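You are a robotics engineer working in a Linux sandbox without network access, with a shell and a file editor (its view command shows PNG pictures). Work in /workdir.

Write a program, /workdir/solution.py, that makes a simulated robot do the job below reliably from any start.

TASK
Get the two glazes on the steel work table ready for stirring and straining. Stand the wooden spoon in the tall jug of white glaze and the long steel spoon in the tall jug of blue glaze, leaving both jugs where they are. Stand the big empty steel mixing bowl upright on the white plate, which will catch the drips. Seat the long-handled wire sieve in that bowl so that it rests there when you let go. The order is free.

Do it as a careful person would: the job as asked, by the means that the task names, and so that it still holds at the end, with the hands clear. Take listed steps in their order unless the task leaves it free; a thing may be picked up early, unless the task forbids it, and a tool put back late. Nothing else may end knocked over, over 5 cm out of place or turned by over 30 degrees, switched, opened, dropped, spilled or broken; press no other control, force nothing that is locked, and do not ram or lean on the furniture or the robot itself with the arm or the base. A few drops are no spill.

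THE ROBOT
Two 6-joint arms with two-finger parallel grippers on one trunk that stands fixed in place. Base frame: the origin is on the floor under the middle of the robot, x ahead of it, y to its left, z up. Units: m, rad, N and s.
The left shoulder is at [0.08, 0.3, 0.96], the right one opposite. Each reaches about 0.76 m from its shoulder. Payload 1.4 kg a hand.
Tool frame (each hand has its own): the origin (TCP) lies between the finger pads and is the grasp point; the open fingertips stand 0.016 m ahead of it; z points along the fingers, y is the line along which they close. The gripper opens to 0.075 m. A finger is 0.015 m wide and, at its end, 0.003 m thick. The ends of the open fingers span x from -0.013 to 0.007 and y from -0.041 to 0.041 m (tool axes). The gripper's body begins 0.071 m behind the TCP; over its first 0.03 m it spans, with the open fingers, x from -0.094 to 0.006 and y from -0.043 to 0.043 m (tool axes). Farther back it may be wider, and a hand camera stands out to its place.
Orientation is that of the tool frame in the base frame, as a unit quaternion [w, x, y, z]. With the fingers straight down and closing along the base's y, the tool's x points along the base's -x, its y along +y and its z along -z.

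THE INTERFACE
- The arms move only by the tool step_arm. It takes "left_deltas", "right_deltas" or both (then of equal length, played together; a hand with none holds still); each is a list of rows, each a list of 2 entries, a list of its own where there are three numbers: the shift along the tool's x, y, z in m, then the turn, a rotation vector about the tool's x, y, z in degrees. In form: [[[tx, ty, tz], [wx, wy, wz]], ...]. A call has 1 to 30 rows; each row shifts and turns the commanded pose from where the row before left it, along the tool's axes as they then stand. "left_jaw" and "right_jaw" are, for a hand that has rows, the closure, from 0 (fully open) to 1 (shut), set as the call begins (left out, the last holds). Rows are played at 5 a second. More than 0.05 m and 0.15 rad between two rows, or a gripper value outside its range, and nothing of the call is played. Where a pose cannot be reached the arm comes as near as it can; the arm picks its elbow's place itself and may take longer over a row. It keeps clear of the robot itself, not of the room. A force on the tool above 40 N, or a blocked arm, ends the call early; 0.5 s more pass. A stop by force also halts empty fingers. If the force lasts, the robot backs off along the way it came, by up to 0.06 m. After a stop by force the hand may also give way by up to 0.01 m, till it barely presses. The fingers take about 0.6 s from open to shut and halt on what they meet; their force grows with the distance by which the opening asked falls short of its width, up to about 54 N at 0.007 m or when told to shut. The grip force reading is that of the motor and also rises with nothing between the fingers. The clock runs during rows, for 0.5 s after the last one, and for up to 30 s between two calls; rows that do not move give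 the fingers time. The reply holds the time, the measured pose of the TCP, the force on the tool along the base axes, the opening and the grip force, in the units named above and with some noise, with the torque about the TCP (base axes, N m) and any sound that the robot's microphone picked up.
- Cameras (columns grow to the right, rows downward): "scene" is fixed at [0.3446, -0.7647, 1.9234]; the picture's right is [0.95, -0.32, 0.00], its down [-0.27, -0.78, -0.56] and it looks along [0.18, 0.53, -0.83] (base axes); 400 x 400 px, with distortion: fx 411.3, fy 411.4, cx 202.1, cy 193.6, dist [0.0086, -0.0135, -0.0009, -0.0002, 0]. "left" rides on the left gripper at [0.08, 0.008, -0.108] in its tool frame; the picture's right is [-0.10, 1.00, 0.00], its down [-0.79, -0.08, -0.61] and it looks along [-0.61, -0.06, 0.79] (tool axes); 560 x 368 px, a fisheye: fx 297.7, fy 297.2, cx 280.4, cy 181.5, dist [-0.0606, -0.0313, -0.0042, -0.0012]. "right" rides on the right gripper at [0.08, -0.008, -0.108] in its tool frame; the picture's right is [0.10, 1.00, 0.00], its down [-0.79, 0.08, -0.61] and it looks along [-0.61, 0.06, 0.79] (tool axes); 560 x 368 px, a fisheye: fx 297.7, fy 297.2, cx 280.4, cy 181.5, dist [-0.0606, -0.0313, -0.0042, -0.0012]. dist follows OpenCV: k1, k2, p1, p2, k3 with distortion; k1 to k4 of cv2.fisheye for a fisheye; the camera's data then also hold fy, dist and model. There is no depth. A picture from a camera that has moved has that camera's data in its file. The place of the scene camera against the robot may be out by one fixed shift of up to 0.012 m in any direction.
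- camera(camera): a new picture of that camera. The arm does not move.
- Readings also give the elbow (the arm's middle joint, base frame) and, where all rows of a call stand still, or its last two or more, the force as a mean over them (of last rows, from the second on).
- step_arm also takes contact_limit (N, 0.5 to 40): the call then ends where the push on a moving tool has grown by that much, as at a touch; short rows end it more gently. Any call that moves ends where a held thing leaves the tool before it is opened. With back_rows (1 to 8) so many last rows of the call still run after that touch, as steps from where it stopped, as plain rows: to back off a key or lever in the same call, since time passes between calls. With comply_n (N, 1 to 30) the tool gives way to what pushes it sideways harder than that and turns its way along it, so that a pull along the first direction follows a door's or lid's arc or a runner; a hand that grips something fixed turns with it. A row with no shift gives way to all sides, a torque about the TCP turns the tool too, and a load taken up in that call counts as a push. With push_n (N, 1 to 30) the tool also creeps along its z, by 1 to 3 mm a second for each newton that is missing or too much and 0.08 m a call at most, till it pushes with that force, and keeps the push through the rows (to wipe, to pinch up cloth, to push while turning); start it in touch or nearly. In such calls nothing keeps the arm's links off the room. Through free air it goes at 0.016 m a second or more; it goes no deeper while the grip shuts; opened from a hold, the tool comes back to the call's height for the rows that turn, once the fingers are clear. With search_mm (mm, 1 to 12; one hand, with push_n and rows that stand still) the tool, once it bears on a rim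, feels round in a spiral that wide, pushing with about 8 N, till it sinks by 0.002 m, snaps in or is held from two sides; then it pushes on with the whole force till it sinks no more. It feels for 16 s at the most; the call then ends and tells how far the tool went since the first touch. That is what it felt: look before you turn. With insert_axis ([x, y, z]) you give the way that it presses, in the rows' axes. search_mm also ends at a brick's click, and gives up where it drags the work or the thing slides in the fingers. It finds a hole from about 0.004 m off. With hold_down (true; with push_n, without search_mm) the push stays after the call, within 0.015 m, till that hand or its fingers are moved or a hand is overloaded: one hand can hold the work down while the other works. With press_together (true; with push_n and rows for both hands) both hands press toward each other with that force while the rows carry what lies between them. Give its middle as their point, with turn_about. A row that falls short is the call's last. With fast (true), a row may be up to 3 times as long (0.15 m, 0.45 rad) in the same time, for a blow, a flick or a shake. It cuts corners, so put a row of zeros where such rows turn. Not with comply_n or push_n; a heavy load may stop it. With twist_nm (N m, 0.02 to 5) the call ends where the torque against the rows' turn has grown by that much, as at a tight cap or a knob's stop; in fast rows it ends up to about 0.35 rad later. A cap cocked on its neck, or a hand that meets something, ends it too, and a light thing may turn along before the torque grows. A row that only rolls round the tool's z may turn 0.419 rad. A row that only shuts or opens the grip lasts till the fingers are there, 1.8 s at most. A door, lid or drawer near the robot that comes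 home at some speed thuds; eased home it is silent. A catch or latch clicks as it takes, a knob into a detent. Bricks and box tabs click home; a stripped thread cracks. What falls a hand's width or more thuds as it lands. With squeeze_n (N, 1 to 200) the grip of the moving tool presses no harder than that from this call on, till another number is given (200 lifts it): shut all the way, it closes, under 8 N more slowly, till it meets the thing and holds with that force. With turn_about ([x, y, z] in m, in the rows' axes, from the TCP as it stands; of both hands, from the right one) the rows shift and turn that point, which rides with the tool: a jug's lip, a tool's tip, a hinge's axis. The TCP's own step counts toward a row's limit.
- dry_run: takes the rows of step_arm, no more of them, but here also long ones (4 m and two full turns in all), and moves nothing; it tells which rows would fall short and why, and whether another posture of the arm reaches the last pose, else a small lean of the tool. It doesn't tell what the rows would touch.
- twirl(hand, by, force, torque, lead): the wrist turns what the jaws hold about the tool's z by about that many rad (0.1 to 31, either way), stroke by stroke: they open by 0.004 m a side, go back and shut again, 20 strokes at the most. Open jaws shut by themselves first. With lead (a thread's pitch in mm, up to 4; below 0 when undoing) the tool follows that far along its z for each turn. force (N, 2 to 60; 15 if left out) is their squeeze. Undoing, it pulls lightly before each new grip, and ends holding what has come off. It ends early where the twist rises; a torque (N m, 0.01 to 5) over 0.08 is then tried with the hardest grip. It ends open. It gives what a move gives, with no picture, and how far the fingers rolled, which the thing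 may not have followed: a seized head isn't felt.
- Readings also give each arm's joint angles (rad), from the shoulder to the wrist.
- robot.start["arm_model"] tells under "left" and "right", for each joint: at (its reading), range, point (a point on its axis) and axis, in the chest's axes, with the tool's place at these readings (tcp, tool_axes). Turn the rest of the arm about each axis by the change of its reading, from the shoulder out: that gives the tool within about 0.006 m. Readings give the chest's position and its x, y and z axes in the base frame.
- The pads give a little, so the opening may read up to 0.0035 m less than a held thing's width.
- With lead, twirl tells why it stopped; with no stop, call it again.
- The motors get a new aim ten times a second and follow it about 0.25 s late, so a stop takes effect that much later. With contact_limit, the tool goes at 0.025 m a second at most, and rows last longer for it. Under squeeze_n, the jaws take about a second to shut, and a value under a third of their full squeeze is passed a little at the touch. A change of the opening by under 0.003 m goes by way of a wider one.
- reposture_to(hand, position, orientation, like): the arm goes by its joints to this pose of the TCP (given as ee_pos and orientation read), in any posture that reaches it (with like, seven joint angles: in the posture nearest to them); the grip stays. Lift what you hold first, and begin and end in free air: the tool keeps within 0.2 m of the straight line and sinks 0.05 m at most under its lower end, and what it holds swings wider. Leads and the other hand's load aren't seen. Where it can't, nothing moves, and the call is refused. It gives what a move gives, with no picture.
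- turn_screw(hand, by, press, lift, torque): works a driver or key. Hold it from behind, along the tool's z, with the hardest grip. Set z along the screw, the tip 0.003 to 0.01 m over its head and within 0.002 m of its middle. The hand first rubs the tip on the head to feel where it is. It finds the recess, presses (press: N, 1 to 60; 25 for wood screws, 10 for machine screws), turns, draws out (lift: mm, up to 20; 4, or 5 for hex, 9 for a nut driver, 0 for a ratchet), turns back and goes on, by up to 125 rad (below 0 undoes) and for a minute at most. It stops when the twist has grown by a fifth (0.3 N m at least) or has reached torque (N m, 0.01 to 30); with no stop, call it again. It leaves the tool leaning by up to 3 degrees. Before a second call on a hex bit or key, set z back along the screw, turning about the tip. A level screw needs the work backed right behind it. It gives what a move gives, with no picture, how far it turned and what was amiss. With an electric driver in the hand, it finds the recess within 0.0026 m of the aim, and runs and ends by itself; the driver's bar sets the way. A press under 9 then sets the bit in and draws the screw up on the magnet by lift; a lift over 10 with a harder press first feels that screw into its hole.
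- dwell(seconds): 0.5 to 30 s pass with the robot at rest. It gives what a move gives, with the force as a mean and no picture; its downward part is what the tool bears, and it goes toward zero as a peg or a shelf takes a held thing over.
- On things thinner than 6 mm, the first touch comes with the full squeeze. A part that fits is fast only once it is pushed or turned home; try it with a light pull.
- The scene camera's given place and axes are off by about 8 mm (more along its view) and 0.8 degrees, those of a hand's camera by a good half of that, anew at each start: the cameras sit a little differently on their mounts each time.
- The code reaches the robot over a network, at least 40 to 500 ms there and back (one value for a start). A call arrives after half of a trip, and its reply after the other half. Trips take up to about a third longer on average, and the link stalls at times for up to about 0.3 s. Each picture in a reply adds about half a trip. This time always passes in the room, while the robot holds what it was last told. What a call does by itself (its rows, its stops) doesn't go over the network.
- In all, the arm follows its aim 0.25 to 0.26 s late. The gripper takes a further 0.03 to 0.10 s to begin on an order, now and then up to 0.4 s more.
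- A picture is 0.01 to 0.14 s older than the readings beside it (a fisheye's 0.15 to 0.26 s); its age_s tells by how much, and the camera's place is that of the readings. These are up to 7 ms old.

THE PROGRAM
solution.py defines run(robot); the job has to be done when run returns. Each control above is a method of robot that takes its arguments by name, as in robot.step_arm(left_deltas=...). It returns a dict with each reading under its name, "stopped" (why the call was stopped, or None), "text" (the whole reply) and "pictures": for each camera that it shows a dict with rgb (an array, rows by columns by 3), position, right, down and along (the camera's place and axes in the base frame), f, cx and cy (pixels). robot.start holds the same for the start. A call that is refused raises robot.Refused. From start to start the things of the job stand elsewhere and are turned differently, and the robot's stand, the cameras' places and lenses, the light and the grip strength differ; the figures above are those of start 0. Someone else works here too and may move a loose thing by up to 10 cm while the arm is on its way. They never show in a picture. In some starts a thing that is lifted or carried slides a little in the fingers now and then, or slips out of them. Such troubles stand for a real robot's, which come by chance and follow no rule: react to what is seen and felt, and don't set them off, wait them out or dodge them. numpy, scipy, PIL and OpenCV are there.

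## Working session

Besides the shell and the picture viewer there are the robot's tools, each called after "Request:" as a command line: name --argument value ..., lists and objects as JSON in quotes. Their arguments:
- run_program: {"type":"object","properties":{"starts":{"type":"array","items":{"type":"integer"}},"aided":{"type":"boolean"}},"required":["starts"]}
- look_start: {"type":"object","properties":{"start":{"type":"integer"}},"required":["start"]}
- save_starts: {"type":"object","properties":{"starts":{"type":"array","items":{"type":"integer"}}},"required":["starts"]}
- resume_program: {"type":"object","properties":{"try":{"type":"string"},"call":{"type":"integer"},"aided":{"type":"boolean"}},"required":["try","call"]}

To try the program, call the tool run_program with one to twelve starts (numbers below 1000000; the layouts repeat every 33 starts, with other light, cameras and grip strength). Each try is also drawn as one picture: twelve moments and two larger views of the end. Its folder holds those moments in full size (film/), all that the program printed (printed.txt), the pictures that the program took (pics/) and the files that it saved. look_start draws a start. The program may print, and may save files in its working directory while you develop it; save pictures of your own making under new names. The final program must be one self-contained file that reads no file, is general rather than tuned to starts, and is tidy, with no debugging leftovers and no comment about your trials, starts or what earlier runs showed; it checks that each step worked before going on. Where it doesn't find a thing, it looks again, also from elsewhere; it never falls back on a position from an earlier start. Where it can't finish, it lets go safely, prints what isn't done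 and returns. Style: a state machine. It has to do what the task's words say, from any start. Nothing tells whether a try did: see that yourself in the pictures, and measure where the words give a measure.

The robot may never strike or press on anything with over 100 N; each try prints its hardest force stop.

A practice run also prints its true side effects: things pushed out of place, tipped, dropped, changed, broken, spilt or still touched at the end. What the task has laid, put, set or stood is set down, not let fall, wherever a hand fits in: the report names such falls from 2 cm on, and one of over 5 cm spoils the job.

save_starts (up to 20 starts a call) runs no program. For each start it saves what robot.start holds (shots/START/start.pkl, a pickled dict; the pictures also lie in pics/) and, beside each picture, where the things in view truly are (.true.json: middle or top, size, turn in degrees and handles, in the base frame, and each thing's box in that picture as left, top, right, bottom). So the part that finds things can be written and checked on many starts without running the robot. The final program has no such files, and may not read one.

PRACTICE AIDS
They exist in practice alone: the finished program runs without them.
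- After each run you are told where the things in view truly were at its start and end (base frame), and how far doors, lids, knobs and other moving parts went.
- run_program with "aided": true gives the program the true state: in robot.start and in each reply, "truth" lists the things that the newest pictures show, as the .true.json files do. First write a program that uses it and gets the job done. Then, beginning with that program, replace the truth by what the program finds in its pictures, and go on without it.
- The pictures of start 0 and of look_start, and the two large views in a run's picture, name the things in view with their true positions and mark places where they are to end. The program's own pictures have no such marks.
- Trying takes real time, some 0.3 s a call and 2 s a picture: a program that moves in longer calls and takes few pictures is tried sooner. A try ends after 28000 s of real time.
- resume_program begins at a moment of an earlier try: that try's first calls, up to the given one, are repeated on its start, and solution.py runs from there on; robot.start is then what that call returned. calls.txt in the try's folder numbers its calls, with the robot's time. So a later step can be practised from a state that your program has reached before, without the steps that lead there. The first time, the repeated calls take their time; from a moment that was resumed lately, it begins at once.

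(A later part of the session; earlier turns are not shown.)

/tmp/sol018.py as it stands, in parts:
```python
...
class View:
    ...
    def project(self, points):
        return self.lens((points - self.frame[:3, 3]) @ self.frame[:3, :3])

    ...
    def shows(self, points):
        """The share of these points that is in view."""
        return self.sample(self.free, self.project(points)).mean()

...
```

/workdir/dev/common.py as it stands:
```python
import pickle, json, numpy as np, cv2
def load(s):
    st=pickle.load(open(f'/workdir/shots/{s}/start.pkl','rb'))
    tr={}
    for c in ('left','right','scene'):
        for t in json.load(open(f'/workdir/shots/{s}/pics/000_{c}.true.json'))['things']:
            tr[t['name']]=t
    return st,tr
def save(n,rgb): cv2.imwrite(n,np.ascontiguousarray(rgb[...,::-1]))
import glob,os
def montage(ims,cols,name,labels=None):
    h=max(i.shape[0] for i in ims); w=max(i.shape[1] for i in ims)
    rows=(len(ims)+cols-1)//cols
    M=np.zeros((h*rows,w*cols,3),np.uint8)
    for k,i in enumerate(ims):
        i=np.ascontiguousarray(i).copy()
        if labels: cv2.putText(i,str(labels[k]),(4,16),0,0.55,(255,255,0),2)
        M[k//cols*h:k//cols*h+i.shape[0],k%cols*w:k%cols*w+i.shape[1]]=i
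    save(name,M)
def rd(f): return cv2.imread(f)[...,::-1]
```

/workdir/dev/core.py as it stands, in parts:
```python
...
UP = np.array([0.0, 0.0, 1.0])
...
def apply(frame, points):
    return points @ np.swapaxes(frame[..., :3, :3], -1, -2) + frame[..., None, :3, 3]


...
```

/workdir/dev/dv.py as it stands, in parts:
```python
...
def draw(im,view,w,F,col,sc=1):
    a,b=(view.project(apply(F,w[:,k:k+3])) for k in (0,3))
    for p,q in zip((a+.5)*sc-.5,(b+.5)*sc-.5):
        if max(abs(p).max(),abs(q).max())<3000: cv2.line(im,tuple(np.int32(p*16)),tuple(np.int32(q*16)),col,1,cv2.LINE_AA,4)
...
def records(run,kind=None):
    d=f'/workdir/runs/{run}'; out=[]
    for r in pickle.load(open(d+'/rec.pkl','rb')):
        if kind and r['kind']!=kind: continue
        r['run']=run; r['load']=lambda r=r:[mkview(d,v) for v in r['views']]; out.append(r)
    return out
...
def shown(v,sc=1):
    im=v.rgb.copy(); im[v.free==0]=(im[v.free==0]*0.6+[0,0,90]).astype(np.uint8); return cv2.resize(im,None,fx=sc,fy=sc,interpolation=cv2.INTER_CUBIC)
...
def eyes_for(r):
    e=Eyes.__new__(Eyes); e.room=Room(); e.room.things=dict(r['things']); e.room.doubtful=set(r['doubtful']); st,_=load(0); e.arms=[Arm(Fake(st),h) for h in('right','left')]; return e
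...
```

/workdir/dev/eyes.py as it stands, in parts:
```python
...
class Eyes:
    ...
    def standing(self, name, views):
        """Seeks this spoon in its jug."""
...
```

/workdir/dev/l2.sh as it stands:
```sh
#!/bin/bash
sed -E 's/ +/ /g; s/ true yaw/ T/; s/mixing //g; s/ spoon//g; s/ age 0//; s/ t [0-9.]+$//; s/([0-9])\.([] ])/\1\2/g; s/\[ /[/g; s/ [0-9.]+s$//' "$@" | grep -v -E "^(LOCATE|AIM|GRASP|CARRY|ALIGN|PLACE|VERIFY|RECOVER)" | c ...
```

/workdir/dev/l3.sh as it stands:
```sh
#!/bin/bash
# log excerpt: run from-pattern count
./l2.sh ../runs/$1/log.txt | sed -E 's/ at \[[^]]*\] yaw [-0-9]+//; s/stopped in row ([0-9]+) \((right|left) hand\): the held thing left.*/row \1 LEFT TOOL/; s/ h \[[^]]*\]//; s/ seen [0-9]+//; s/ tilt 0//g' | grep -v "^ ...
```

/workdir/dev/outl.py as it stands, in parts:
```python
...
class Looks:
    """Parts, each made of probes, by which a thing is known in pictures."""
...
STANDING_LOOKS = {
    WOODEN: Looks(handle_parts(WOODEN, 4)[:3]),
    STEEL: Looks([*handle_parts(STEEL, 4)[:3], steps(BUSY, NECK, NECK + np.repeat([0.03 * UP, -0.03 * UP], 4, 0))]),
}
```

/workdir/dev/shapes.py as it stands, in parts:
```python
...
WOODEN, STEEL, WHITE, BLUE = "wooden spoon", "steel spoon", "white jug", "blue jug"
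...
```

Request:
run_program --starts '[300,301,302,303,304,305,306,307,308,309,310,311]' --aided true

```text
start 300: the program ran to its end; ended at 500 s after 264 calls; force stops 0; side effects: none; picture: runs/030_start300/film.png
truly, at the start (base frame, m): wooden spoon middle [0.46, -0.43, 0.908], turned 90.0 degrees; white glaze jug middle [0.482, -0.201, 1.002], turned -75.0 degrees; serving spoon middle [0.52, -0.45, 0.911], turned 90.0 degrees; blue glaze jug middle [0.492, -0.068, 1.0], turned 16.0 degrees; steel mixing bowl middle [0.65, -0.45, 0.962], turned 90.0 degrees; plate top [0.515, 0.16, 0.905], turned 90.0 degrees; sieve middle [0.424, 0.494, 0.946], turned 160.0 degrees; white plate middle [0.515, 0.16, 0.913], turned 90.0 degrees; teal gel colour middle [0.478, -0.647, 0.956], turned 85.0 degrees; large sponge crumb middle [0.492, 0.012, 0.904], turned 110.0 degrees; lid middle [0.478, -0.647, 1.008], turned 85.0 degrees; egg yellow gel colour middle [0.49, -0.699, 0.956], turned 100.0 degrees; lid middle [0.49, -0.699, 1.008], turned 100.0 degrees; white gel colour middle [0.478, -0.751, 0.956], turned 115.0 degrees
truly, at the end (base frame, m): wooden spoon middle [0.444, -0.212, 1.049], turned 2.0 degrees; white glaze jug middle [0.482, -0.201, 1.002], turned -75.0 degrees; serving spoon middle [0.476, -0.08, 1.033], turned 26.0 degrees; blue glaze jug middle [0.492, -0.068, 1.0], turned 16.0 degrees; steel mixing bowl middle [0.513, 0.167, 0.967], turned 127.0 degrees; plate top [0.515, 0.16, 0.905], turned 90.0 degrees; sieve middle [0.505, 0.248, 0.991], turned 102.0 degrees; lid middle [0.478, -0.647, 1.008], turned 85.0 degrees; lid middle [0.49, -0.699, 1.008], turned 100.0 degrees; teal gel colour middle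 [0.478, -0.647, 0.956], turned 85.0 degrees; lid middle [0.478, -0.751, 1.008], turned 115.0 degrees

start 301: the program ran to its end; ended at 609 s after 288 calls; force stops 0; side effects: none; picture: runs/030_start301/film.png
truly, at the start (base frame, m): wooden spoon middle [0.46, -0.43, 0.908], turned 90.0 degrees; white glaze jug middle [0.482, -0.201, 1.002], turned -75.0 degrees; serving spoon middle [0.52, -0.45, 0.911], turned 90.0 degrees; blue glaze jug middle [0.492, -0.068, 1.0], turned 16.0 degrees; steel mixing bowl middle [0.65, -0.45, 0.962], turned 90.0 degrees; plate top [0.515, 0.16, 0.905], turned 90.0 degrees; sieve middle [0.514, 0.494, 0.946], turned 85.0 degrees; white plate middle [0.515, 0.16, 0.913], turned 90.0 degrees; teal gel colour middle [0.478, -0.647, 0.956], turned 85.0 degrees; large sponge crumb middle [0.492, 0.012, 0.904], turned 110.0 degrees; lid middle [0.478, -0.647, 1.008], turned 85.0 degrees; egg yellow gel colour middle [0.49, -0.699, 0.956], turned 100.0 degrees; lid middle [0.49, -0.699, 1.008], turned 100.0 degrees; white gel colour middle [0.478, -0.751, 0.956], turned 115.0 degrees; lid middle [0.478, -0.751, 1.008], turned 115.0 degrees
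truly, at the end (base frame, m): wooden spoon middle [0.444, -0.213, 1.048], turned -6.0 degrees; white glaze jug middle [0.482, -0.201, 1.002], turned -75.0 degrees; serving spoon middle [0.475, -0.084, 1.034], turned 23.0 degrees; blue glaze jug middle [0.492, -0.068, 1.0], turned 16.0 degrees; steel mixing bowl middle [0.514, 0.176, 0.967], turned 138.0 degrees; plate top [0.515, 0.16, 0.905], turned 90.0 degrees; sieve middle [0.512, 0.26, 0.992], turned 91.0 degrees; lid middle [0.478, -0.647, 1.008], turned 85.0 degrees; lid middle [0.49, -0.699, 1.008], turned 100.0 degrees; teal gel colour middle [0.478, -0.647, 0.956], turned 85.0 degrees; lid middle [0.478, -0.751, 1.008], turned 115.0 degrees
AIM: the mixing bowl is not where it was

start 302: the program ran to its end; ended at 565 s after 284 calls; force stops 0; side effects: none; picture: runs/030_start302/film.png
truly, at the start (base frame, m): wooden spoon middle [0.51, -0.43, 0.908], turned 90.0 degrees; white glaze jug middle [0.532, -0.201, 1.002], turned -75.0 degrees; serving spoon middle [0.57, -0.45, 0.911], turned 90.0 degrees; blue glaze jug middle [0.542, -0.068, 1.0], turned 16.0 degrees; steel mixing bowl middle [0.7, -0.45, 0.962], turned 90.0 degrees; plate top [0.565, 0.16, 0.905], turned 90.0 degrees; sieve middle [0.572, 0.506, 0.946], turned 178.0 degrees; white plate middle [0.565, 0.16, 0.913], turned 90.0 degrees; teal gel colour middle [0.528, -0.647, 0.956], turned 85.0 degrees; lid middle [0.528, -0.647, 1.008], turned 85.0 degrees; egg yellow gel colour middle [0.54, -0.699, 0.956], turned 100.0 degrees; white gel colour middle [0.528, -0.751, 0.956], turned 115.0 degrees; lid middle [0.54, -0.699, 1.008], turned 100.0 degrees; lid middle [0.528, -0.751, 1.008], turned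 115.0 degrees; red rubber spatula middle [0.584, -0.867, 1.02], turned 101.0 degrees
truly, at the end (base frame, m): wooden spoon middle [0.494, -0.228, 1.049], turned 0.0 degrees; white glaze jug middle [0.532, -0.201, 1.002], turned -75.0 degrees; serving spoon middle [0.596, -0.072, 1.033], turned -171.0 degrees; blue glaze jug middle [0.542, -0.068, 1.0], turned 16.0 degrees; steel mixing bowl middle [0.564, 0.171, 0.967], turned 132.0 degrees; sieve middle [0.565, 0.252, 0.991], turned 94.0 degrees; lid middle [0.528, -0.647, 1.008], turned 85.0 degrees; lid middle [0.54, -0.699, 1.008], turned 100.0 degrees
AIM: the sieve is not where it was

start 303: the program ran to its end; ended at 555 s after 263 calls; force stops 0; side effects: none; picture: runs/030_start303/film.png
truly, at the start (base frame, m): wooden spoon middle [0.46, -0.43, 0.908], turned 90.0 degrees; white glaze jug middle [0.482, -0.201, 1.002], turned -75.0 degrees; serving spoon middle [0.52, -0.45, 0.911], turned 90.0 degrees; blue glaze jug middle [0.492, -0.068, 1.0], turned 16.0 degrees; steel mixing bowl middle [0.65, -0.45, 0.962], turned 90.0 degrees; plate top [0.515, 0.16, 0.905], turned 90.0 degrees; sieve middle [0.528, 0.463, 0.946], turned 178.0 degrees; white plate middle [0.515, 0.16, 0.913], turned 90.0 degrees; teal gel colour middle [0.478, -0.647, 0.956], turned 85.0 degrees; large sponge crumb middle [0.492, 0.012, 0.904], turned 110.0 degrees; lid middle [0.478, -0.647, 1.008], turned 85.0 degrees; egg yellow gel colour middle [0.49, -0.699, 0.956], turned 100.0 degrees; white gel colour middle [0.478, -0.751, 0.956], turned 115.0 degrees
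truly, at the end (base frame, m): wooden spoon middle [0.443, -0.214, 1.049], turned 2.0 degrees; white glaze jug middle [0.482, -0.201, 1.002], turned -75.0 degrees; serving spoon middle [0.472, -0.074, 1.033], turned 13.0 degrees; blue glaze jug middle [0.492, -0.068, 1.0], turned 16.0 degrees; steel mixing bowl middle [0.514, 0.168, 0.967], turned 129.0 degrees; sieve middle [0.477, 0.238, 0.99], turned 113.0 degrees; lid middle [0.478, -0.647, 1.008], turned 85.0 degrees; teal gel colour middle [0.478, -0.647, 0.956], turned 85.0 degrees; lid middle [0.478, -0.751, 1.008], turned 115.0 degrees

start 304: the program ran to its end; ended at 695 s after 329 calls; force stops 0; side effects: none; picture: runs/030_start304/film.png
truly, at the start (base frame, m): wooden spoon middle [0.46, -0.43, 0.908], turned 90.0 degrees; white glaze jug middle [0.482, -0.201, 1.002], turned -75.0 degrees; serving spoon middle [0.52, -0.45, 0.911], turned 90.0 degrees; blue glaze jug middle [0.492, -0.068, 1.0], turned 16.0 degrees; steel mixing bowl middle [0.65, -0.45, 0.962], turned 90.0 degrees; plate top [0.515, 0.16, 0.905], turned 90.0 degrees; sieve middle [0.411, 0.509, 0.946], turned 175.0 degrees; white plate middle [0.515, 0.16, 0.913], turned 90.0 degrees; teal gel colour middle [0.478, -0.647, 0.956], turned 85.0 degrees; large sponge crumb middle [0.492, 0.012, 0.904], turned 110.0 degrees; lid middle [0.478, -0.647, 1.008], turned 85.0 degrees; egg yellow gel colour middle [0.49, -0.699, 0.956], turned 100.0 degrees; lid middle [0.49, -0.699, 1.008], turned 100.0 degrees; white gel colour middle [0.478, -0.751, 0.956], turned 115.0 degrees
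truly, at the end (base frame, m): wooden spoon middle [0.445, -0.213, 1.048], turned -6.0 degrees; white glaze jug middle [0.482, -0.201, 1.002], turned -75.0 degrees; serving spoon middle [0.545, -0.061, 1.033], turned -162.0 degrees; blue glaze jug middle [0.492, -0.068, 1.0], turned 16.0 degrees; steel mixing bowl middle [0.515, 0.171, 0.967], turned 129.0 degrees; plate top [0.515, 0.16, 0.905], turned 90.0 degrees; sieve middle [0.521, 0.251, 0.991], turned 92.0 degrees; lid middle [0.478, -0.647, 1.008], turned 85.0 degrees; lid middle [0.49, -0.699, 1.008], turned 100.0 degrees; teal gel colour middle [0.478, -0.647, 0.956], turned 85.0 degrees; lid middle [0.478, -0.751, 1.008], turned 115.0 degrees
GRASP: the fingers have not shut on the steel spoon

start 305: the program ran to its end; ended at 592 s after 267 calls; force stops 0; side effects: none; picture: runs/030_start305/film.png
truly, at the start (base frame, m): wooden spoon middle [0.46, -0.43, 0.908], turned 90.0 degrees; white glaze jug middle [0.482, -0.201, 1.002], turned -75.0 degrees; serving spoon middle [0.52, -0.45, 0.911], turned 90.0 degrees; blue glaze jug middle [0.492, -0.068, 1.0], turned 16.0 degrees; steel mixing bowl middle [0.65, -0.45, 0.962], turned 90.0 degrees; plate top [0.515, 0.16, 0.905], turned 90.0 degrees; sieve middle [0.519, 0.483, 0.946], turned 89.0 degrees; white plate middle [0.515, 0.16, 0.913], turned 90.0 degrees; teal gel colour middle [0.478, -0.647, 0.956], turned 85.0 degrees; large sponge crumb middle [0.492, 0.012, 0.904], turned 110.0 degrees; lid middle [0.478, -0.647, 1.008], turned 85.0 degrees; egg yellow gel colour middle [0.49, -0.699, 0.956], turned 100.0 degrees; lid middle [0.49, -0.699, 1.008], turned 100.0 degrees; white gel colour middle [0.478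, -0.751, 0.956], turned 115.0 degrees; lid middle [0.478, -0.751, 1.008], turned 115.0 degrees
truly, at the end (base frame, m): wooden spoon middle [0.453, -0.217, 1.043], turned 3.0 degrees; white glaze jug middle [0.482, -0.201, 1.002], turned -75.0 degrees; serving spoon middle [0.478, -0.084, 1.033], turned 13.0 degrees; blue glaze jug middle [0.492, -0.068, 1.0], turned 16.0 degrees; steel mixing bowl middle [0.514, 0.166, 0.967], turned 142.0 degrees; plate top [0.515, 0.16, 0.905], turned 90.0 degrees; sieve middle [0.517, 0.244, 0.99], turned 96.0 degrees; lid middle [0.478, -0.647, 1.008], turned 85.0 degrees; lid middle [0.49, -0.699, 1.008], turned 100.0 degrees; teal gel colour middle [0.478, -0.647, 0.956], turned 85.0 degrees; lid middle [0.478, -0.751, 1.008], turned 115.0 degrees

start 306: the program ran to its end; ended at 530 s after 267 calls; force stops 0; side effects: none; picture: runs/030_start306/film.png
truly, at the start (base frame, m): wooden spoon middle [0.46, -0.43, 0.908], turned 90.0 degrees; white glaze jug middle [0.482, -0.201, 1.002], turned -75.0 degrees; serving spoon middle [0.52, -0.45, 0.911], turned 90.0 degrees; blue glaze jug middle [0.492, -0.068, 1.0], turned 16.0 degrees; steel mixing bowl middle [0.65, -0.45, 0.962], turned 90.0 degrees; plate top [0.515, 0.16, 0.905], turned 90.0 degrees; sieve middle [0.423, 0.466, 0.946], turned -167.0 degrees; white plate middle [0.515, 0.16, 0.913], turned 90.0 degrees; teal gel colour middle [0.478, -0.647, 0.956], turned 85.0 degrees; large sponge crumb middle [0.492, 0.012, 0.904], turned 110.0 degrees; lid middle [0.478, -0.647, 1.008], turned 85.0 degrees; egg yellow gel colour middle [0.49, -0.699, 0.956], turned 100.0 degrees; white gel colour middle [0.478, -0.751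, 0.956], turned 115.0 degrees
truly, at the end (base frame, m): wooden spoon middle [0.465, -0.211, 1.037], turned 2.0 degrees; white glaze jug middle [0.482, -0.201, 1.002], turned -75.0 degrees; serving spoon middle [0.474, -0.053, 1.035], turned -5.0 degrees; blue glaze jug middle [0.492, -0.068, 1.0], turned 16.0 degrees; steel mixing bowl middle [0.514, 0.167, 0.967], turned 127.0 degrees; plate top [0.515, 0.16, 0.905], turned 90.0 degrees; sieve middle [0.469, 0.23, 0.99], turned 117.0 degrees; lid middle [0.478, -0.647, 1.008], turned 85.0 degrees; teal gel colour middle [0.478, -0.647, 0.956], turned 85.0 degrees; lid middle [0.478, -0.751, 1.008], turned 115.0 degrees

start 307: the program ran to its end; ended at 501 s after 264 calls; force stops 0; side effects: none; picture: runs/030_start307/film.png
truly, at the start (base frame, m): wooden spoon middle [0.46, -0.43, 0.908], turned 90.0 degrees; white glaze jug middle [0.482, -0.201, 1.002], turned -75.0 degrees; serving spoon middle [0.52, -0.45, 0.911], turned 90.0 degrees; blue glaze jug middle [0.492, -0.068, 1.0], turned 16.0 degrees; steel mixing bowl middle [0.65, -0.45, 0.962], turned 90.0 degrees; plate top [0.515, 0.16, 0.905], turned 90.0 degrees; sieve middle [0.522, 0.411, 0.946], turned -177.0 degrees; white plate middle [0.515, 0.16, 0.913], turned 90.0 degrees; teal gel colour middle [0.478, -0.647, 0.956], turned 85.0 degrees; large sponge crumb middle [0.492, 0.012, 0.904], turned 110.0 degrees; lid middle [0.478, -0.647, 1.008], turned 85.0 degrees; egg yellow gel colour middle [0.49, -0.699, 0.956], turned 100.0 degrees; lid middle [0.49, -0.699, 1.008], turned 100.0 degrees; white gel colour middle [0.478, -0.751, 0.956], turned 115.0 degrees; lid middle [0.478, -0.751, 1.008],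 turned 115.0 degrees
truly, at the end (base frame, m): wooden spoon middle [0.442, -0.217, 1.05], turned 6.0 degrees; white glaze jug middle [0.482, -0.201, 1.002], turned -75.0 degrees; serving spoon middle [0.534, -0.044, 1.03], turned -148.0 degrees; blue glaze jug middle [0.492, -0.068, 1.0], turned 16.0 degrees; steel mixing bowl middle [0.512, 0.171, 0.967], turned 131.0 degrees; plate top [0.515, 0.16, 0.905], turned 90.0 degrees; sieve middle [0.495, 0.252, 0.991], turned 99.0 degrees; lid middle [0.478, -0.647, 1.008], turned 85.0 degrees; lid middle [0.49, -0.699, 1.008], turned 100.0 degrees; teal gel colour middle [0.478, -0.647, 0.956], turned 85.0 degrees; lid middle [0.478, -0.751, 1.008], turned 115.0 degrees

start 308: the program ran to its end; ended at 609 s after 336 calls; force stops 0; side effects: none; picture: runs/030_start308/film.png
truly, at the start (base frame, m): wooden spoon middle [0.46, -0.43, 0.908], turned 90.0 degrees; white glaze jug middle [0.482, -0.201, 1.002], turned -75.0 degrees; serving spoon middle [0.52, -0.45, 0.911], turned 90.0 degrees; blue glaze jug middle [0.492, -0.068, 1.0], turned 16.0 degrees; steel mixing bowl middle [0.65, -0.45, 0.962], turned 90.0 degrees; plate top [0.515, 0.16, 0.905], turned 90.0 degrees; sieve middle [0.521, 0.489, 0.946], turned -93.0 degrees; white plate middle [0.515, 0.16, 0.913], turned 90.0 degrees; teal gel colour middle [0.478, -0.647, 0.956], turned 85.0 degrees; large sponge crumb middle [0.492, 0.012, 0.904], turned 110.0 degrees; lid middle [0.478, -0.647, 1.008], turned 85.0 degrees; egg yellow gel colour middle [0.49, -0.699, 0.956], turned 100.0 degrees; lid middle [0.49, -0.699, 1.008], turned 100.0 degrees; white gel colour middle [0.478, -0.751, 0.956], turned 115.0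 degrees; lid middle [0.478, -0.751, 1.008], turned 115.0 degrees
truly, at the end (base frame, m): wooden spoon middle [0.438, -0.219, 1.051], turned -13.0 degrees; white glaze jug middle [0.482, -0.201, 1.002], turned -75.0 degrees; serving spoon middle [0.479, -0.079, 1.031], turned 29.0 degrees; blue glaze jug middle [0.492, -0.068, 1.0], turned 16.0 degrees; steel mixing bowl middle [0.52, 0.161, 0.967], turned 123.0 degrees; sieve middle [0.494, 0.086, 0.991], turned -117.0 degrees; lid middle [0.478, -0.647, 1.008], turned 85.0 degrees; lid middle [0.49, -0.699, 1.008], turned 100.0 degrees; teal gel colour middle [0.478, -0.647, 0.956], turned 85.0 degrees; lid middle [0.478, -0.751, 1.008], turned 115.0 degrees
AIM: the wooden spoon is not where it was
CARRY: stopped in row 11 (right hand): the held thing left the tool; the commanded pose is now the measured one

start 309: the program ran to its end; ended at 487 s after 263 calls; force stops 0; side effects: none; picture: runs/030_start309/film.png
truly, at the start (base frame, m): wooden spoon middle [0.46, -0.43, 0.908], turned 90.0 degrees; white glaze jug middle [0.482, -0.201, 1.002], turned -75.0 degrees; griddle stand middle [-1.065, -0.272, 0.325], turned 90.0 degrees; serving spoon middle [0.52, -0.45, 0.911], turned 90.0 degrees; blue glaze jug middle [0.492, -0.068, 1.0], turned 16.0 degrees; steel mixing bowl middle [0.65, -0.45, 0.962], turned 90.0 degrees; plate top [0.515, 0.16, 0.905], turned 90.0 degrees; sieve middle [0.425, 0.481, 0.946], turned -177.0 degrees; white plate middle [0.515, 0.16, 0.913], turned 90.0 degrees; teal gel colour middle [0.478, -0.647, 0.956], turned 85.0 degrees; large sponge crumb middle [0.492, 0.012, 0.904], turned 110.0 degrees; lid middle [0.478, -0.647,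 1.008], turned 85.0 degrees; egg yellow gel colour middle [0.49, -0.699, 0.956], turned 100.0 degrees; lid middle [0.49, -0.699, 1.008], turned 100.0 degrees; white gel colour middle [0.478, -0.751, 0.956], turned 115.0 degrees; lid middle [0.478, -0.751, 1.008], turned 115.0 degrees
truly, at the end (base frame, m): wooden spoon middle [0.444, -0.214, 1.048], turned -9.0 degrees; white glaze jug middle [0.482, -0.201, 1.002], turned -75.0 degrees; griddle stand middle [-1.065, -0.272, 0.325], turned 90.0 degrees; serving spoon middle [0.474, -0.075, 1.032], turned 16.0 degrees; blue glaze jug middle [0.492, -0.068, 1.0], turned 16.0 degrees; steel mixing bowl middle [0.522, 0.165, 0.967], turned 127.0 degrees; plate top [0.515, 0.16, 0.905], turned 90.0 degrees; sieve middle [0.484, 0.232, 0.99], turned 115.0 degrees; lid middle [0.478, -0.647, 1.008], turned 85.0 degrees; lid middle [0.49, -0.699, 1.008], turned 100.0 degrees; teal gel colour middle [0.478, -0.647, 0.956], turned 85.0 degrees; lid middle [0.478, -0.751, 1.008], turned 115.0 degrees

start 310: the program ran to its end; ended at 769 s after 413 calls; force stops 0; side effects: none; picture: runs/030_start310/film.png
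truly, at the start (base frame, m): wooden spoon middle [0.46, -0.38, 0.908], turned 90.0 degrees; white glaze jug middle [0.482, -0.151, 1.002], turned -75.0 degrees; griddle stand middle [-1.065, -0.222, 0.325], turned 90.0 degrees; serving spoon middle [0.52, -0.4, 0.911], turned 90.0 degrees; blue glaze jug middle [0.492, -0.018, 1.0], turned 16.0 degrees; steel mixing bowl middle [0.65, -0.4, 0.962], turned 90.0 degrees; plate top [0.515, 0.21, 0.905], turned 90.0 degrees; sieve middle [0.483, 0.527, 0.946], turned -91.0 degrees; teal gel colour middle [0.478, -0.597, 0.956], turned 85.0 degrees; white plate middle [0.515, 0.21, 0.913], turned 90.0 degrees; egg yellow gel colour middle [0.49, -0.649, 0.956], turned 100.0 degrees; lid middle [0.478, -0.597, 1.008], turned 85.0 degrees; white gel colour middle [0.478, -0.701, 0.956], turned 115.0 degrees; lid middle [0.49, -0.649, 1.008], turned 100.0 degrees; lid middle [0.478, -0.701, 1.008], turned 115.0 degrees; red rubber spatula middle [0.534, -0.817, 1.02], turned 101.0 degrees
truly, at the end (base frame, m): wooden spoon middle [0.443, -0.181, 1.05], turned 2.0 degrees; white glaze jug middle [0.482, -0.15, 1.002], turned -74.0 degrees; griddle stand middle [-1.065, -0.222, 0.325], turned 90.0 degrees; serving spoon middle [0.473, -0.032, 1.035], turned 27.0 degrees; blue glaze jug middle [0.492, -0.018, 1.0], turned 16.0 degrees; steel mixing bowl middle [0.517, 0.212, 0.967], turned 110.0 degrees; plate top [0.515, 0.21, 0.905], turned 90.0 degrees; sieve middle [0.477, 0.282, 0.991], turned 116.0 degrees; lid middle [0.478, -0.597, 1.008], turned 85.0 degrees; lid middle [0.49, -0.649, 1.008], turned 100.0 degrees; lid middle [0.478, -0.701, 1.008], turned 115.0 degrees; teal gel colour middle [0.478, -0.597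, 0.956], turned 85.0 degrees; egg yellow gel colour middle [0.49, -0.649, 0.956], turned 100.0 degrees
CARRY: stopped in row 13 (right hand): the held thing left the tool; the commanded pose is now the measured one
CARRY: the steel spoon has slipped out

start 311: the program ran to its end; ended at 506 s after 268 calls; force stops 0; side effects: none; picture: runs/030_start311/film.png
truly, at the start (base frame, m): wooden spoon middle [0.51, -0.38, 0.908], turned 90.0 degrees; white glaze jug middle [0.532, -0.151, 1.002], turned -75.0 degrees; serving spoon middle [0.57, -0.4, 0.911], turned 90.0 degrees; blue glaze jug middle [0.542, -0.018, 1.0], turned 16.0 degrees; steel mixing bowl middle [0.7, -0.4, 0.962], turned 90.0 degrees; sieve middle [0.578, 0.468, 0.946], turned -176.0 degrees; teal gel colour middle [0.528, -0.597, 0.956], turned 85.0 degrees; white plate middle [0.565, 0.21, 0.913], turned 90.0 degrees; egg yellow gel colour middle [0.54, -0.649, 0.956], turned 100.0 degrees; lid middle [0.528, -0.597, 1.008], turned 85.0 degrees; white gel colour middle [0.528, -0.701, 0.956], turned 115.0 degrees; lid middle [0.54, -0.649, 1.008], turned 100.0 degrees; lid middle [0.528, -0.701, 1.008], turned 115.0 degrees; large sponge crumb middle [0.542, 0.062, 0.904], turned 110.0 degrees; red rubber spatula middle [0.584, -0.817, 1.02], turned 101.0 degrees; utensil crock middle [0.59, -0.84, 0.98], turned 90.0 degrees
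truly, at the end (base frame, m): wooden spoon middle [0.493, -0.163, 1.049], turned -1.0 degrees; white glaze jug middle [0.532, -0.151, 1.002], turned -75.0 degrees; serving spoon middle [0.589, -0.014, 1.03], turned -164.0 degrees; blue glaze jug middle [0.542, -0.018, 1.0], turned 16.0 degrees; steel mixing bowl middle [0.569, 0.209, 0.967], turned 123.0 degrees; sieve middle [0.541, 0.282, 0.99], turned 117.0 degrees; lid middle [0.528, -0.597, 1.008], turned 85.0 degrees; lid middle [0.54, -0.649, 1.008], turned 100.0 degrees; lid middle [0.528, -0.701, 1.008], turned 115.0 degrees; teal gel colour middle [0.528, -0.597, 0.956], turned 85.0 degrees
```

View /workdir/runs/030_start308/film.png

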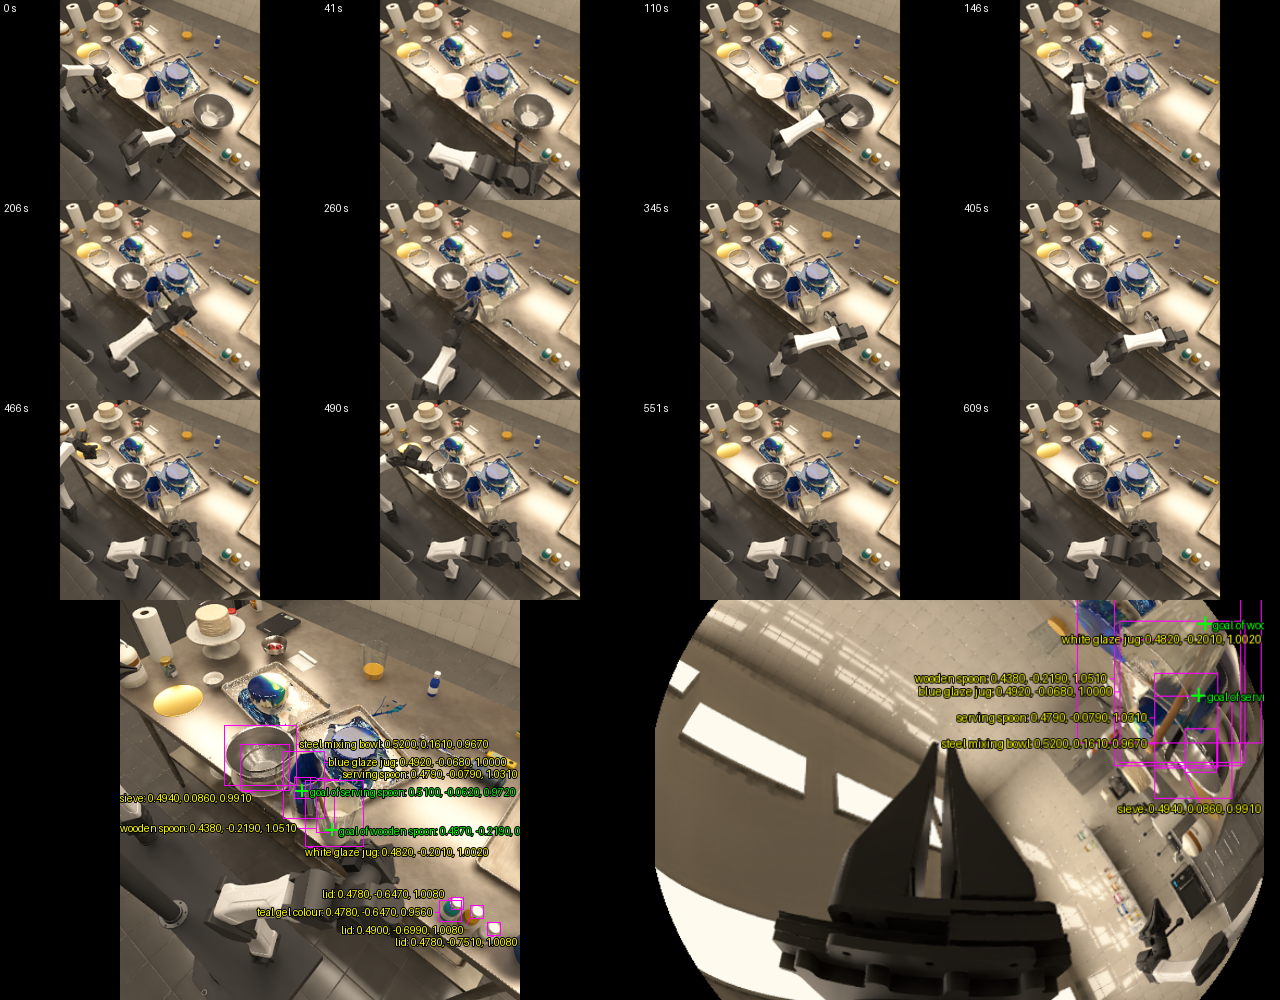

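```bash
cd /workdir/dev; grep -h "END" ../runs/030_*/log.txt; ./l3.sh 030_start310 'LOCATE wooden|APPROACH wooden' 120 | cut -c1-140
```

```text
END 264 499.6 {'mixing bowl': 1, 'wooden spoon': 1, 'steel spoon': 2, 'sieve': 1} cpu 62
END 288 609.2 {'mixing bowl': 2, 'wooden spoon': 1, 'steel spoon': 2, 'sieve': 1} cpu 63
END 284 565.3 {'mixing bowl': 1, 'wooden spoon': 1, 'steel spoon': 2, 'sieve': 2} cpu 64
END 263 554.7 {'mixing bowl': 1, 'wooden spoon': 1, 'steel spoon': 2, 'sieve': 1} cpu 60
END 329 694.7 {'mixing bowl': 1, 'wooden spoon': 1, 'steel spoon': 4, 'sieve': 1} cpu 69
END 267 591.5 {'mixing bowl': 1, 'wooden spoon': 1, 'steel spoon': 2, 'sieve': 1} cpu 61
END 267 529.6 {'mixing bowl': 1, 'wooden spoon': 1, 'steel spoon': 2, 'sieve': 1} cpu 61
END 264 500.6 {'mixing bowl': 1, 'wooden spoon': 1, 'steel spoon': 2, 'sieve': 1} cpu 59
END 336 609.2 {'mixing bowl': 1, 'wooden spoon': 2, 'steel spoon': 4, 'sieve': 1} cpu 70
END 263 487.0 {'mixing bowl': 1, 'wooden spoon': 1, 'steel spoon': 2, 'sieve': 1} cpu 62
END 413 769.0 {'mixing bowl': 1, 'wooden spoon': 2, 'steel spoon': 5, 'sieve': 1} cpu 90
END 268 505.6 {'mixing bowl': 1, 'wooden spoon': 1, 'steel spoon': 2, 'sieve': 1} cpu 61
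APPROACH wooden call 91
 plan right direct [-0.101 0 0.018] [-0.17 -0 -0.98] [-25 37 55 83 -11 62]
 recheck wooden 0.58 ERR [-3 4 0] T 90
 recheck wooden 0.60 ERR [-1 5 0] T 90
 grip 0.0 -> 0.0112 call 102
 STOP 103 row 13 LEFT TOOL
 grip 0.036 -> 0.0359 call 104
 search wooden True 0.67 ERR [-7 5 0] T 89 tilt 13
APPROACH wooden call 119
 plan right direct [-0.101 0 0.019] [-0.26 -0 -0.97] [-24 38 53 82 -16 63]
 recheck wooden 0.59 ERR [-3 3 0] T 89 tilt 13
 recheck wooden 0.63 ERR [-1 -0 0] T 89 tilt 13
 grip 0.0 -> 0.0112 call 131
 over change inf [27 -16 137 -58 -18 -11]
 held wooden 0.36 shift [1 5 8] turn [-0 -1 2] open 0.0112 tilt 136 ERR [3 4 10] T 22 tilt 137
 recheck white jug 0.63 ERR [-4 4 -0] T -74
 over change 0.06 [27 -20 138 -55 -19 -12]
 grip 0.036 -> 0.0363 call 141
 recheck white jug 0.63 ERR [-4 1 -0] T -74
 standing wooden 0.55 tilt 104 ERR [-3 1 0] T 2 tilt 104
APPROACH steel call 156
 plan right TURN [-0.026 0 0.019] [0 -0.05 -1 ] [-9 40 51 85 -2 -101]
 recheck steel 0.70 ERR [-2 8 -1] T 90
 recheck steel 0.58 ERR [-2 9 -1] T 90
 grip 0.0 -> 0.0108 call 171
TURN steel call 171
 grip 0.036 -> 0.0357 call 173
 search steel True 0.72 ERR [-4 6 -1] T 56 tilt 17
APPROACH steel call 188
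 plan right direct [-0.096 0 0.018] [0 -0 -1] [-24 32 64 83 -2 97]
 recheck steel 0.57 ERR [-3 3 -1] T 56 tilt 17
 recheck steel 0.58 ERR [-6 2 -1] T 56 tilt 17
 grip 0.0 -> 0.0161 call 201
PRINT CARRY: the steel has slipped out
 grip 0.036 -> 0.0359 call 203
 search steel True 0.64 ERR [-4 6 -1] T 58 tilt 14
APPROACH steel call 219
 plan right direct [-0.096 0 0.018] [0 -0 -1] [-28 32 63 84 -2 91]
 recheck steel 0.56 ERR [-4 1 -1] T 58 tilt 14
 recheck steel 0.54 ERR [-5 -3 -1] T 58 tilt 14
 grip 0.0 -> 0.0161 call 232
 over change inf [40 -2 113 -34 -17 -6]
 held steel 0.53 shift [4 3 9] turn [-0 1 1] open 0.0161 tilt 128 ERR [3 2 11] T 36 tilt 131
 recheck blue jug 0.54 ERR [-3 3 0] T 16
 over change 0.04 [40 -3 116 -35 -18 -7]
 grip 0.036 -> 0.0359 call 242
 recheck blue jug 0.54 ERR [-1 3 0] T 16
 standing steel 0.27 tilt 105 ERR [-6 2 -1] T 27 tilt 107
 search steel False 0.53 ERR [-65 -35 -124] T 27 tilt 107
 recheck blue jug 0.54 ERR [-0 3 0] T 16
 standing steel 0.30 tilt 83 ERR [10 18 -1] T 27 tilt 107
 search steel False 0.57 ERR [-66 -35 -124] T 27 tilt 107
 recheck blue jug 0.54 ERR [-1 4 0] T 16
 standing steel 0.43 tilt 92 ERR [10 13 -1] T 27 tilt 107
APPROACH sieve call 297
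 plan left direct [0.051 -0.063 0.059] [-0.58 -0.18 -0.79] [26 20 75 72 38 -104]
 recheck sieve 0.54 ERR [-4 10 1] T -91
 recheck sieve 0.52 ERR [1 8 1] T -91
 sighted 0.71 of 42 [-10 -1 -11] ERR [1 9 1] T -91
 grip 0.0 -> 0.0061 call 310
 held sieve 0.50 shift [-4 0 -5] turn [0 -2 1] open 0.0061 tilt 4 ERR [5 7 6] T -92 tilt 5
 drawn in ERR [14 11 -10] T -92 tilt 5 open 0.0061
 over change inf [-1 40 33 88 -6 27]
 held sieve 0.38 shift [2 -1 1] turn [1 -2 2] open 0.0061 tilt 25 ERR [-2 -1 8] T 118 tilt 26
 recheck bowl 0.52 ERR [-4 2 1] T 110
 over change 0.11 [-1 44 27 92 -5 25]
 held sieve 0.42 shift [1 -1 -1] turn [0 -1 1] open 0.0061 tilt 25 ERR [-3 -0 7] T 120 tilt 25
 recheck bowl 0.52 ERR [-6 2 1] T 110
 over change 0.05 [-1 45 25 94 -4 24]
 grip 0.018 -> 0.0181 call 328
 search bowl True 0.61 ERR [-10 -0 1] T 110
 seated 0.51 tilt 21 ERR [-6 2 8] T 116 tilt 25
REVIEW sieve call 343
 recheck white jug 0.52 ERR [-4 1 -0] T -74
 standing wooden 0.53 tilt 81 ERR [-4 2 4] T 2 tilt 104
 recheck blue jug 0.52 ERR [-0 4 0] T 16
 standing steel 0.34 tilt 88 ERR [8 16 -2] T 27 tilt 107
 search bowl True 0.61 ERR [-10 -1 1] T 110
 search bowl True 0.61 ERR [-10 -1 1] T 110
 seated 0.53 tilt 22 ERR [-6 3 8] T 116 tilt 25
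 search steel False 0.53 ERR [-65 -37 -124] T 27 tilt 107
 recheck blue jug 0.52 ERR [-0 4 0] T 16
 standing steel 0.31 tilt 83 ERR [10 19 -0] T 27 tilt 107
 search steel False 0.55 ERR [-66 -35 -124] T 27 tilt 107
 recheck blue jug 0.52 ERR [-1 4 0] T 16
 standing steel 0.40 tilt 89 ERR [9 15 -2] T 27 tilt 107
FINISH steel call 411
END 413 769.0 {'bowl': 1, 'wooden': 2, 'steel': 5, 'sieve': 1} cpu 90
```

```bash
cd /workdir/dev; for d in ../runs/030_*; do echo $(basename $d) $(grep "standing steel" $d/log.txt | sed -E 's/.*spoon ([0-9.]+) .*ERR (\[[^]]*\]).*/\1\2/' | tr -d '.' | tr -s ' ') "| wood" $(grep "standing wooden" $d/log.txt | awk '{print $4}') "| seated" $(grep "seated" $d/log.txt | awk '{print $2}'); done; ./l3.sh 030_start304 'APPROACH steel' 36 | cut -c1-140;  ./l3.sh 030_start308 'APPROACH wooden' 50 | cut -c1-140; cat b_stand.py
```

```text
030_start300 047[-5 -3 2] 042[ 1 -1 -3] | wood 0.63 0.61 | seated 0.67 0.67
030_start301 043[ 3 -6 1] 037[ 1 1 -5] | wood 0.66 0.59 | seated 0.71 0.68
030_start302 054[-8 -5 4] 045[-3 -3 3] | wood 0.60 0.58 | seated 0.63 0.62
030_start303 045[0 6 3] 038[ 7 -2 -3] | wood 0.70 0.67 | seated 0.66 0.65
030_start304 049[21 13 5] 049[-4 3 0] | wood 0.59 0.59 | seated 0.71 0.69
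030_start305 037[ 5 -1 -3] 039[8 5 6] | wood 0.72 0.68 | seated 0.67 0.68
030_start306 046[-2 5 1] 041[-8 11 4] | wood 0.65 0.66 | seated 0.66 0.65
030_start307 050[-11 -3 3] 045[-6 -3 2] | wood 0.59 0.53 | seated 0.70 0.68
030_start308 034[6 1 2] 032[ 1 -5 5] 037[ 3 -3 -0] | wood 0.58 0.57 | seated 0.64 0.62
030_start309 042[-4 14 -3] 039[-2 8 4] | wood 0.72 0.68 | seated 0.67 0.66
030_start310 027[-6 2 -1] 030[10 18 -1] 043[10 13 -1] 034[ 8 16 -2] 031[10 19 -0] 040[ 9 15 -2] | wood 0.55 0.53 | seated 0.51 0.53
030_start311 045[ 7 11 -0] 042[-8 6 -4] | wood 0.62 0.66 | seated 0.64 0.63
APPROACH steel call 129
 plan right TURN [-0.001 0 0.02 ] [0 -0.1 -0.99] [-13 40 52 81 -0 -104]
 recheck steel 1.10 ERR [0 2 -1] T 90
 recheck steel 1.10 ERR [-2 4 -1] T 90
 grip 0.0 -> 0.0095 call 141
TURN steel call 141
 grip 0.036 -> 0.0363 call 143
 search steel True 0.93 ERR [2 6 -1] T 58
APPROACH steel call 158
 plan right direct [-0.096 0 0.018] [0 -0 -1] [-29 40 50 88 -2 91]
 recheck steel 1.04 ERR [2 8 -1] T 58
 recheck steel 1.15 ERR [5 9 -1] T 58
 !!MOVED steel [0.521, -0.412, 0.911] 58.0 0 -> [0.54, -0.483, 0.911] 50.0 14 calls 169 170
 grip 0.0 -> 0.0 call 172
PRINT GRASP: the fingers have not shut on the steel
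 grip 0.036 -> 0.0359 call 173
 search steel True 0.97 ERR [4 6 -1] T 50 tilt 14
APPROACH steel call 189
 plan right TURN [-0.001 0 0.022] [0.17 -0.1 -0.98] [-27 47 41 83 7 100]
 recheck steel 1.08 ERR [4 8 -1] T 50 tilt 14
 recheck steel 1.09 ERR [4 7 -1] T 50 tilt 14
 grip 0.0 -> 0.0097 call 201
TURN steel call 201
 grip 0.036 -> 0.0357 call 203
 search steel True 1.00 ERR [4 4 -1] T 48 tilt 13
APPROACH steel call 219
 plan right direct [-0.086 0 0.02 ] [0.26 -0 -0.97] [-36 44 48 85 13 95]
 recheck steel 1.15 ERR [3 7 -1] T 48 tilt 13
 recheck steel 1.21 ERR [5 7 -1] T 48 tilt 13
 grip 0.0 -> 0.0155 call 232
 over change inf [26 -5 99 4 7 -4]
 held steel 0.28 shift [2 1 -3] turn [1 -2 1] open 0.0155 tilt 127 ERR [4 5 -0] T 23 tilt 128
 recheck blue jug 1.21 ERR [-1 3 0] T 16
 over change 0.09 [25 -4 95 9 8 -5]
 grip 0.036 -> 0.0365 call 243
 recheck blue jug 1.21 ERR [3 6 0] T 16
APPROACH wooden call 85
 plan right direct [-0.101 0 0.019] [-0.17 -0.05 -0.98] [-31 43 45 85 -9 60]
 recheck wooden 0.81 ERR [-1 2 0] T 90
 !!MOVED wooden [0.46, -0.43, 0.908] 90.0 0 -> [0.447, -0.469, 0.908] 90.0 0 calls 89 90
 recheck wooden 0.31 None
PRINT AIM: the wooden is not where it was
 grip 0.036 -> 0.0365 call 94
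 search wooden True 0.66 ERR [-1 5 0] T 90
APPROACH wooden call 109
 plan right direct [-0.09 0 0.021] [-0.34 -0.1 -0.93] [-32 34 59 71 -16 58]
 recheck wooden 0.83 ERR [-0 6 0] T 90
 recheck wooden 0.73 ERR [-0 9 0] T 90
 grip 0.0 -> 0.0113 call 122
 over change inf [21 -17 138 -57 -19 -8]
 held wooden 0.31 shift [-3 -0 5] turn [2 -1 2] open 0.0113 tilt 128 ERR [18 -0 -4] T 16 tilt 130
 recheck white jug 0.73 ERR [3 1 -0] T -75
 over change 0.05 [21 -19 138 -54 -17 -9]
 grip 0.036 -> 0.0365 call 132
 recheck white jug 0.73 ERR [1 -3 -0] T -75
 standing wooden 0.58 tilt 99 ERR [1 -4 4] T -13 tilt 101
APPROACH steel call 147
 plan right TURN [-0.026 0 0.02 ] [0 -0.1 -0.99] [-15 44 44 86 -0 -104]
 recheck steel 1.18 ERR [1 1 -1] T 90
 recheck steel 1.04 ERR [-4 1 -1] T 90
 grip 0.0 -> 0.0115 call 160
TURN steel call 160
 grip 0.036 -> 0.0355 call 162
 search steel True 0.86 ERR [0 4 -1] T 58
APPROACH steel call 177
 plan right direct [-0.086 0 0.02 ] [0.26 -0 -0.97] [-33 40 54 87 13 91]
 recheck steel 1.11 ERR [0 9 -1] T 58
 recheck steel 1.02 ERR [-0 7 -1] T 58
 grip 0.0 -> 0.0158 call 189
 STOP 190 row 11 LEFT TOOL
 grip 0.036 -> 0.036 call 191
 search steel True 0.80 ERR [0 4 -1] T 56
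APPROACH steel call 207
 plan right direct [-0.086 0 0.02 ] [0.26 -0 -0.97] [-34 39 55 86 13 91]
 recheck steel 1.11 ERR [0 9 -1] T 56
 recheck steel 1.07 ERR [1 9 -1] T 56
 grip 0.0 -> 0.0158 call 220
 over change inf [27 -5 97 8 0 0]
 held steel 0.33 shift [-22 1 -1] turn [1 -2 -0] open 0.0158 tilt 126 ERR [1 -6 10] T 26 tilt 131
 recheck blue jug 1.07 ERR [4 0 0] T 16
 over change 0.07 [27 -2 93 10 2 0]
 grip 0.036 -> 0.036 call 231
 recheck blue jug 1.07 ERR [3 -3 0] T 16
 standing steel 0.34 tilt 69 ERR [6 1 2] T 29 tilt 113
APPROACH sieve call 246
 plan left direct [0.051 -0.063 0.059] [-0.03 0.32 -0.95] [25 26 64 72 -8 74]
from dv import *
import sys
bf=Looks.best_fit; last={}
def spy(s,*a,**k): last['r']=bf(s,*a,**k); return last['r']
Looks.best_fit=spy
RUNS=sorted(os.path.basename(d) for d in glob.glob('/workdir/runs/'+sys.argv[1]) if os.path.exists(d+'/rec.pkl'))
name=STEEL if sys.argv[2]=='s' else WOODEN
V={'now':STANDING_LOOKS[name]}
if len(sys.argv)>3: exec(open(sys.argv[3]).read())
res=collections.defaultdict(list)
for run in RUNS:
    seen=set()
    for r in records(run):
        if r['kind'] not in('standing','search') or len(r['views'])<6 or len(r['views'])>13 or r['n'] in seen or TARGET[name] not in r['things']: continue
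        t=r['truth'][name]; pos=t['centre'][2]>1.0
        if r['kind']=='search' and (r['args'][0]!=BOWL or r['truth'][BOWL]['centre'][1]<0): continue
        seen.add(r['n']); vs=r['load'](); e=eyes_for(r); o=f"{run} {r['n']} {r['kind']} {str(r['args'][0])[:6]} {'POS' if pos else 'neg'}"
        for k,L in V.items():
            if callable(L): F,b=L(e,name,vs)
            else: STANDING_LOOKS[name]=L; e.standing(name,vs); F,b=last['r']
            o+=' | %.2f'%b
            if pos: o+=' %3.0f'%np.linalg.norm(perr(name,F,t)[0])
            res[k,pos].append(b)
        if '-v' in sys.argv: print(o)
for k in V: print(k,np.sort(res[k,True]),np.sort(res[k,False])[::-1][:8])
```

```bash
cd /workdir/dev; cat > t12.py <<'E'
from dv import *
import sys
ims=[];lab=[]
bf=Looks.best_fit; L=[]
def spy(s,*a,**k): r=bf(s,*a,**k); L.append(r); return r
Looks.best_fit=spy
for run in sys.argv[1:]:
    r=[r for r in records(run,'standing') if r['args'][0]==STEEL][0]
    e=eyes_for(r); vs=r['load'](); e.standing(STEEL,vs); F,b=L[-1]; jug=r['things'][BLUE]
    for v in vs:
        c=v.project(apply(jug,0.17*UP[None]))[0]
        if v.shows(apply(jug,0.17*UP[None]))<0.5: continue
        sc=2 if v.fisheye else 3
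        im=shown(v,sc); draw(im,v,STANDING_LOOKS[STEEL].probes[STANDING_LOOKS[STEEL].probes[:,7]==0][::3],F,(255,0,0),sc); c=np.int32(c*sc); im=cv2.copyMakeBorder(im,200,200,200,200,0); ims.append(im[c[1]+40:c[1]+360,c[0]+40:c[0]+360]); lab.append(run[9:]+v.camera)
montage(ims,5,'/tmp/m.png',lab)
E
OMP_NUM_THREADS=1 python t12.py 030_start310 030_start308
```

```text
(no output)
```

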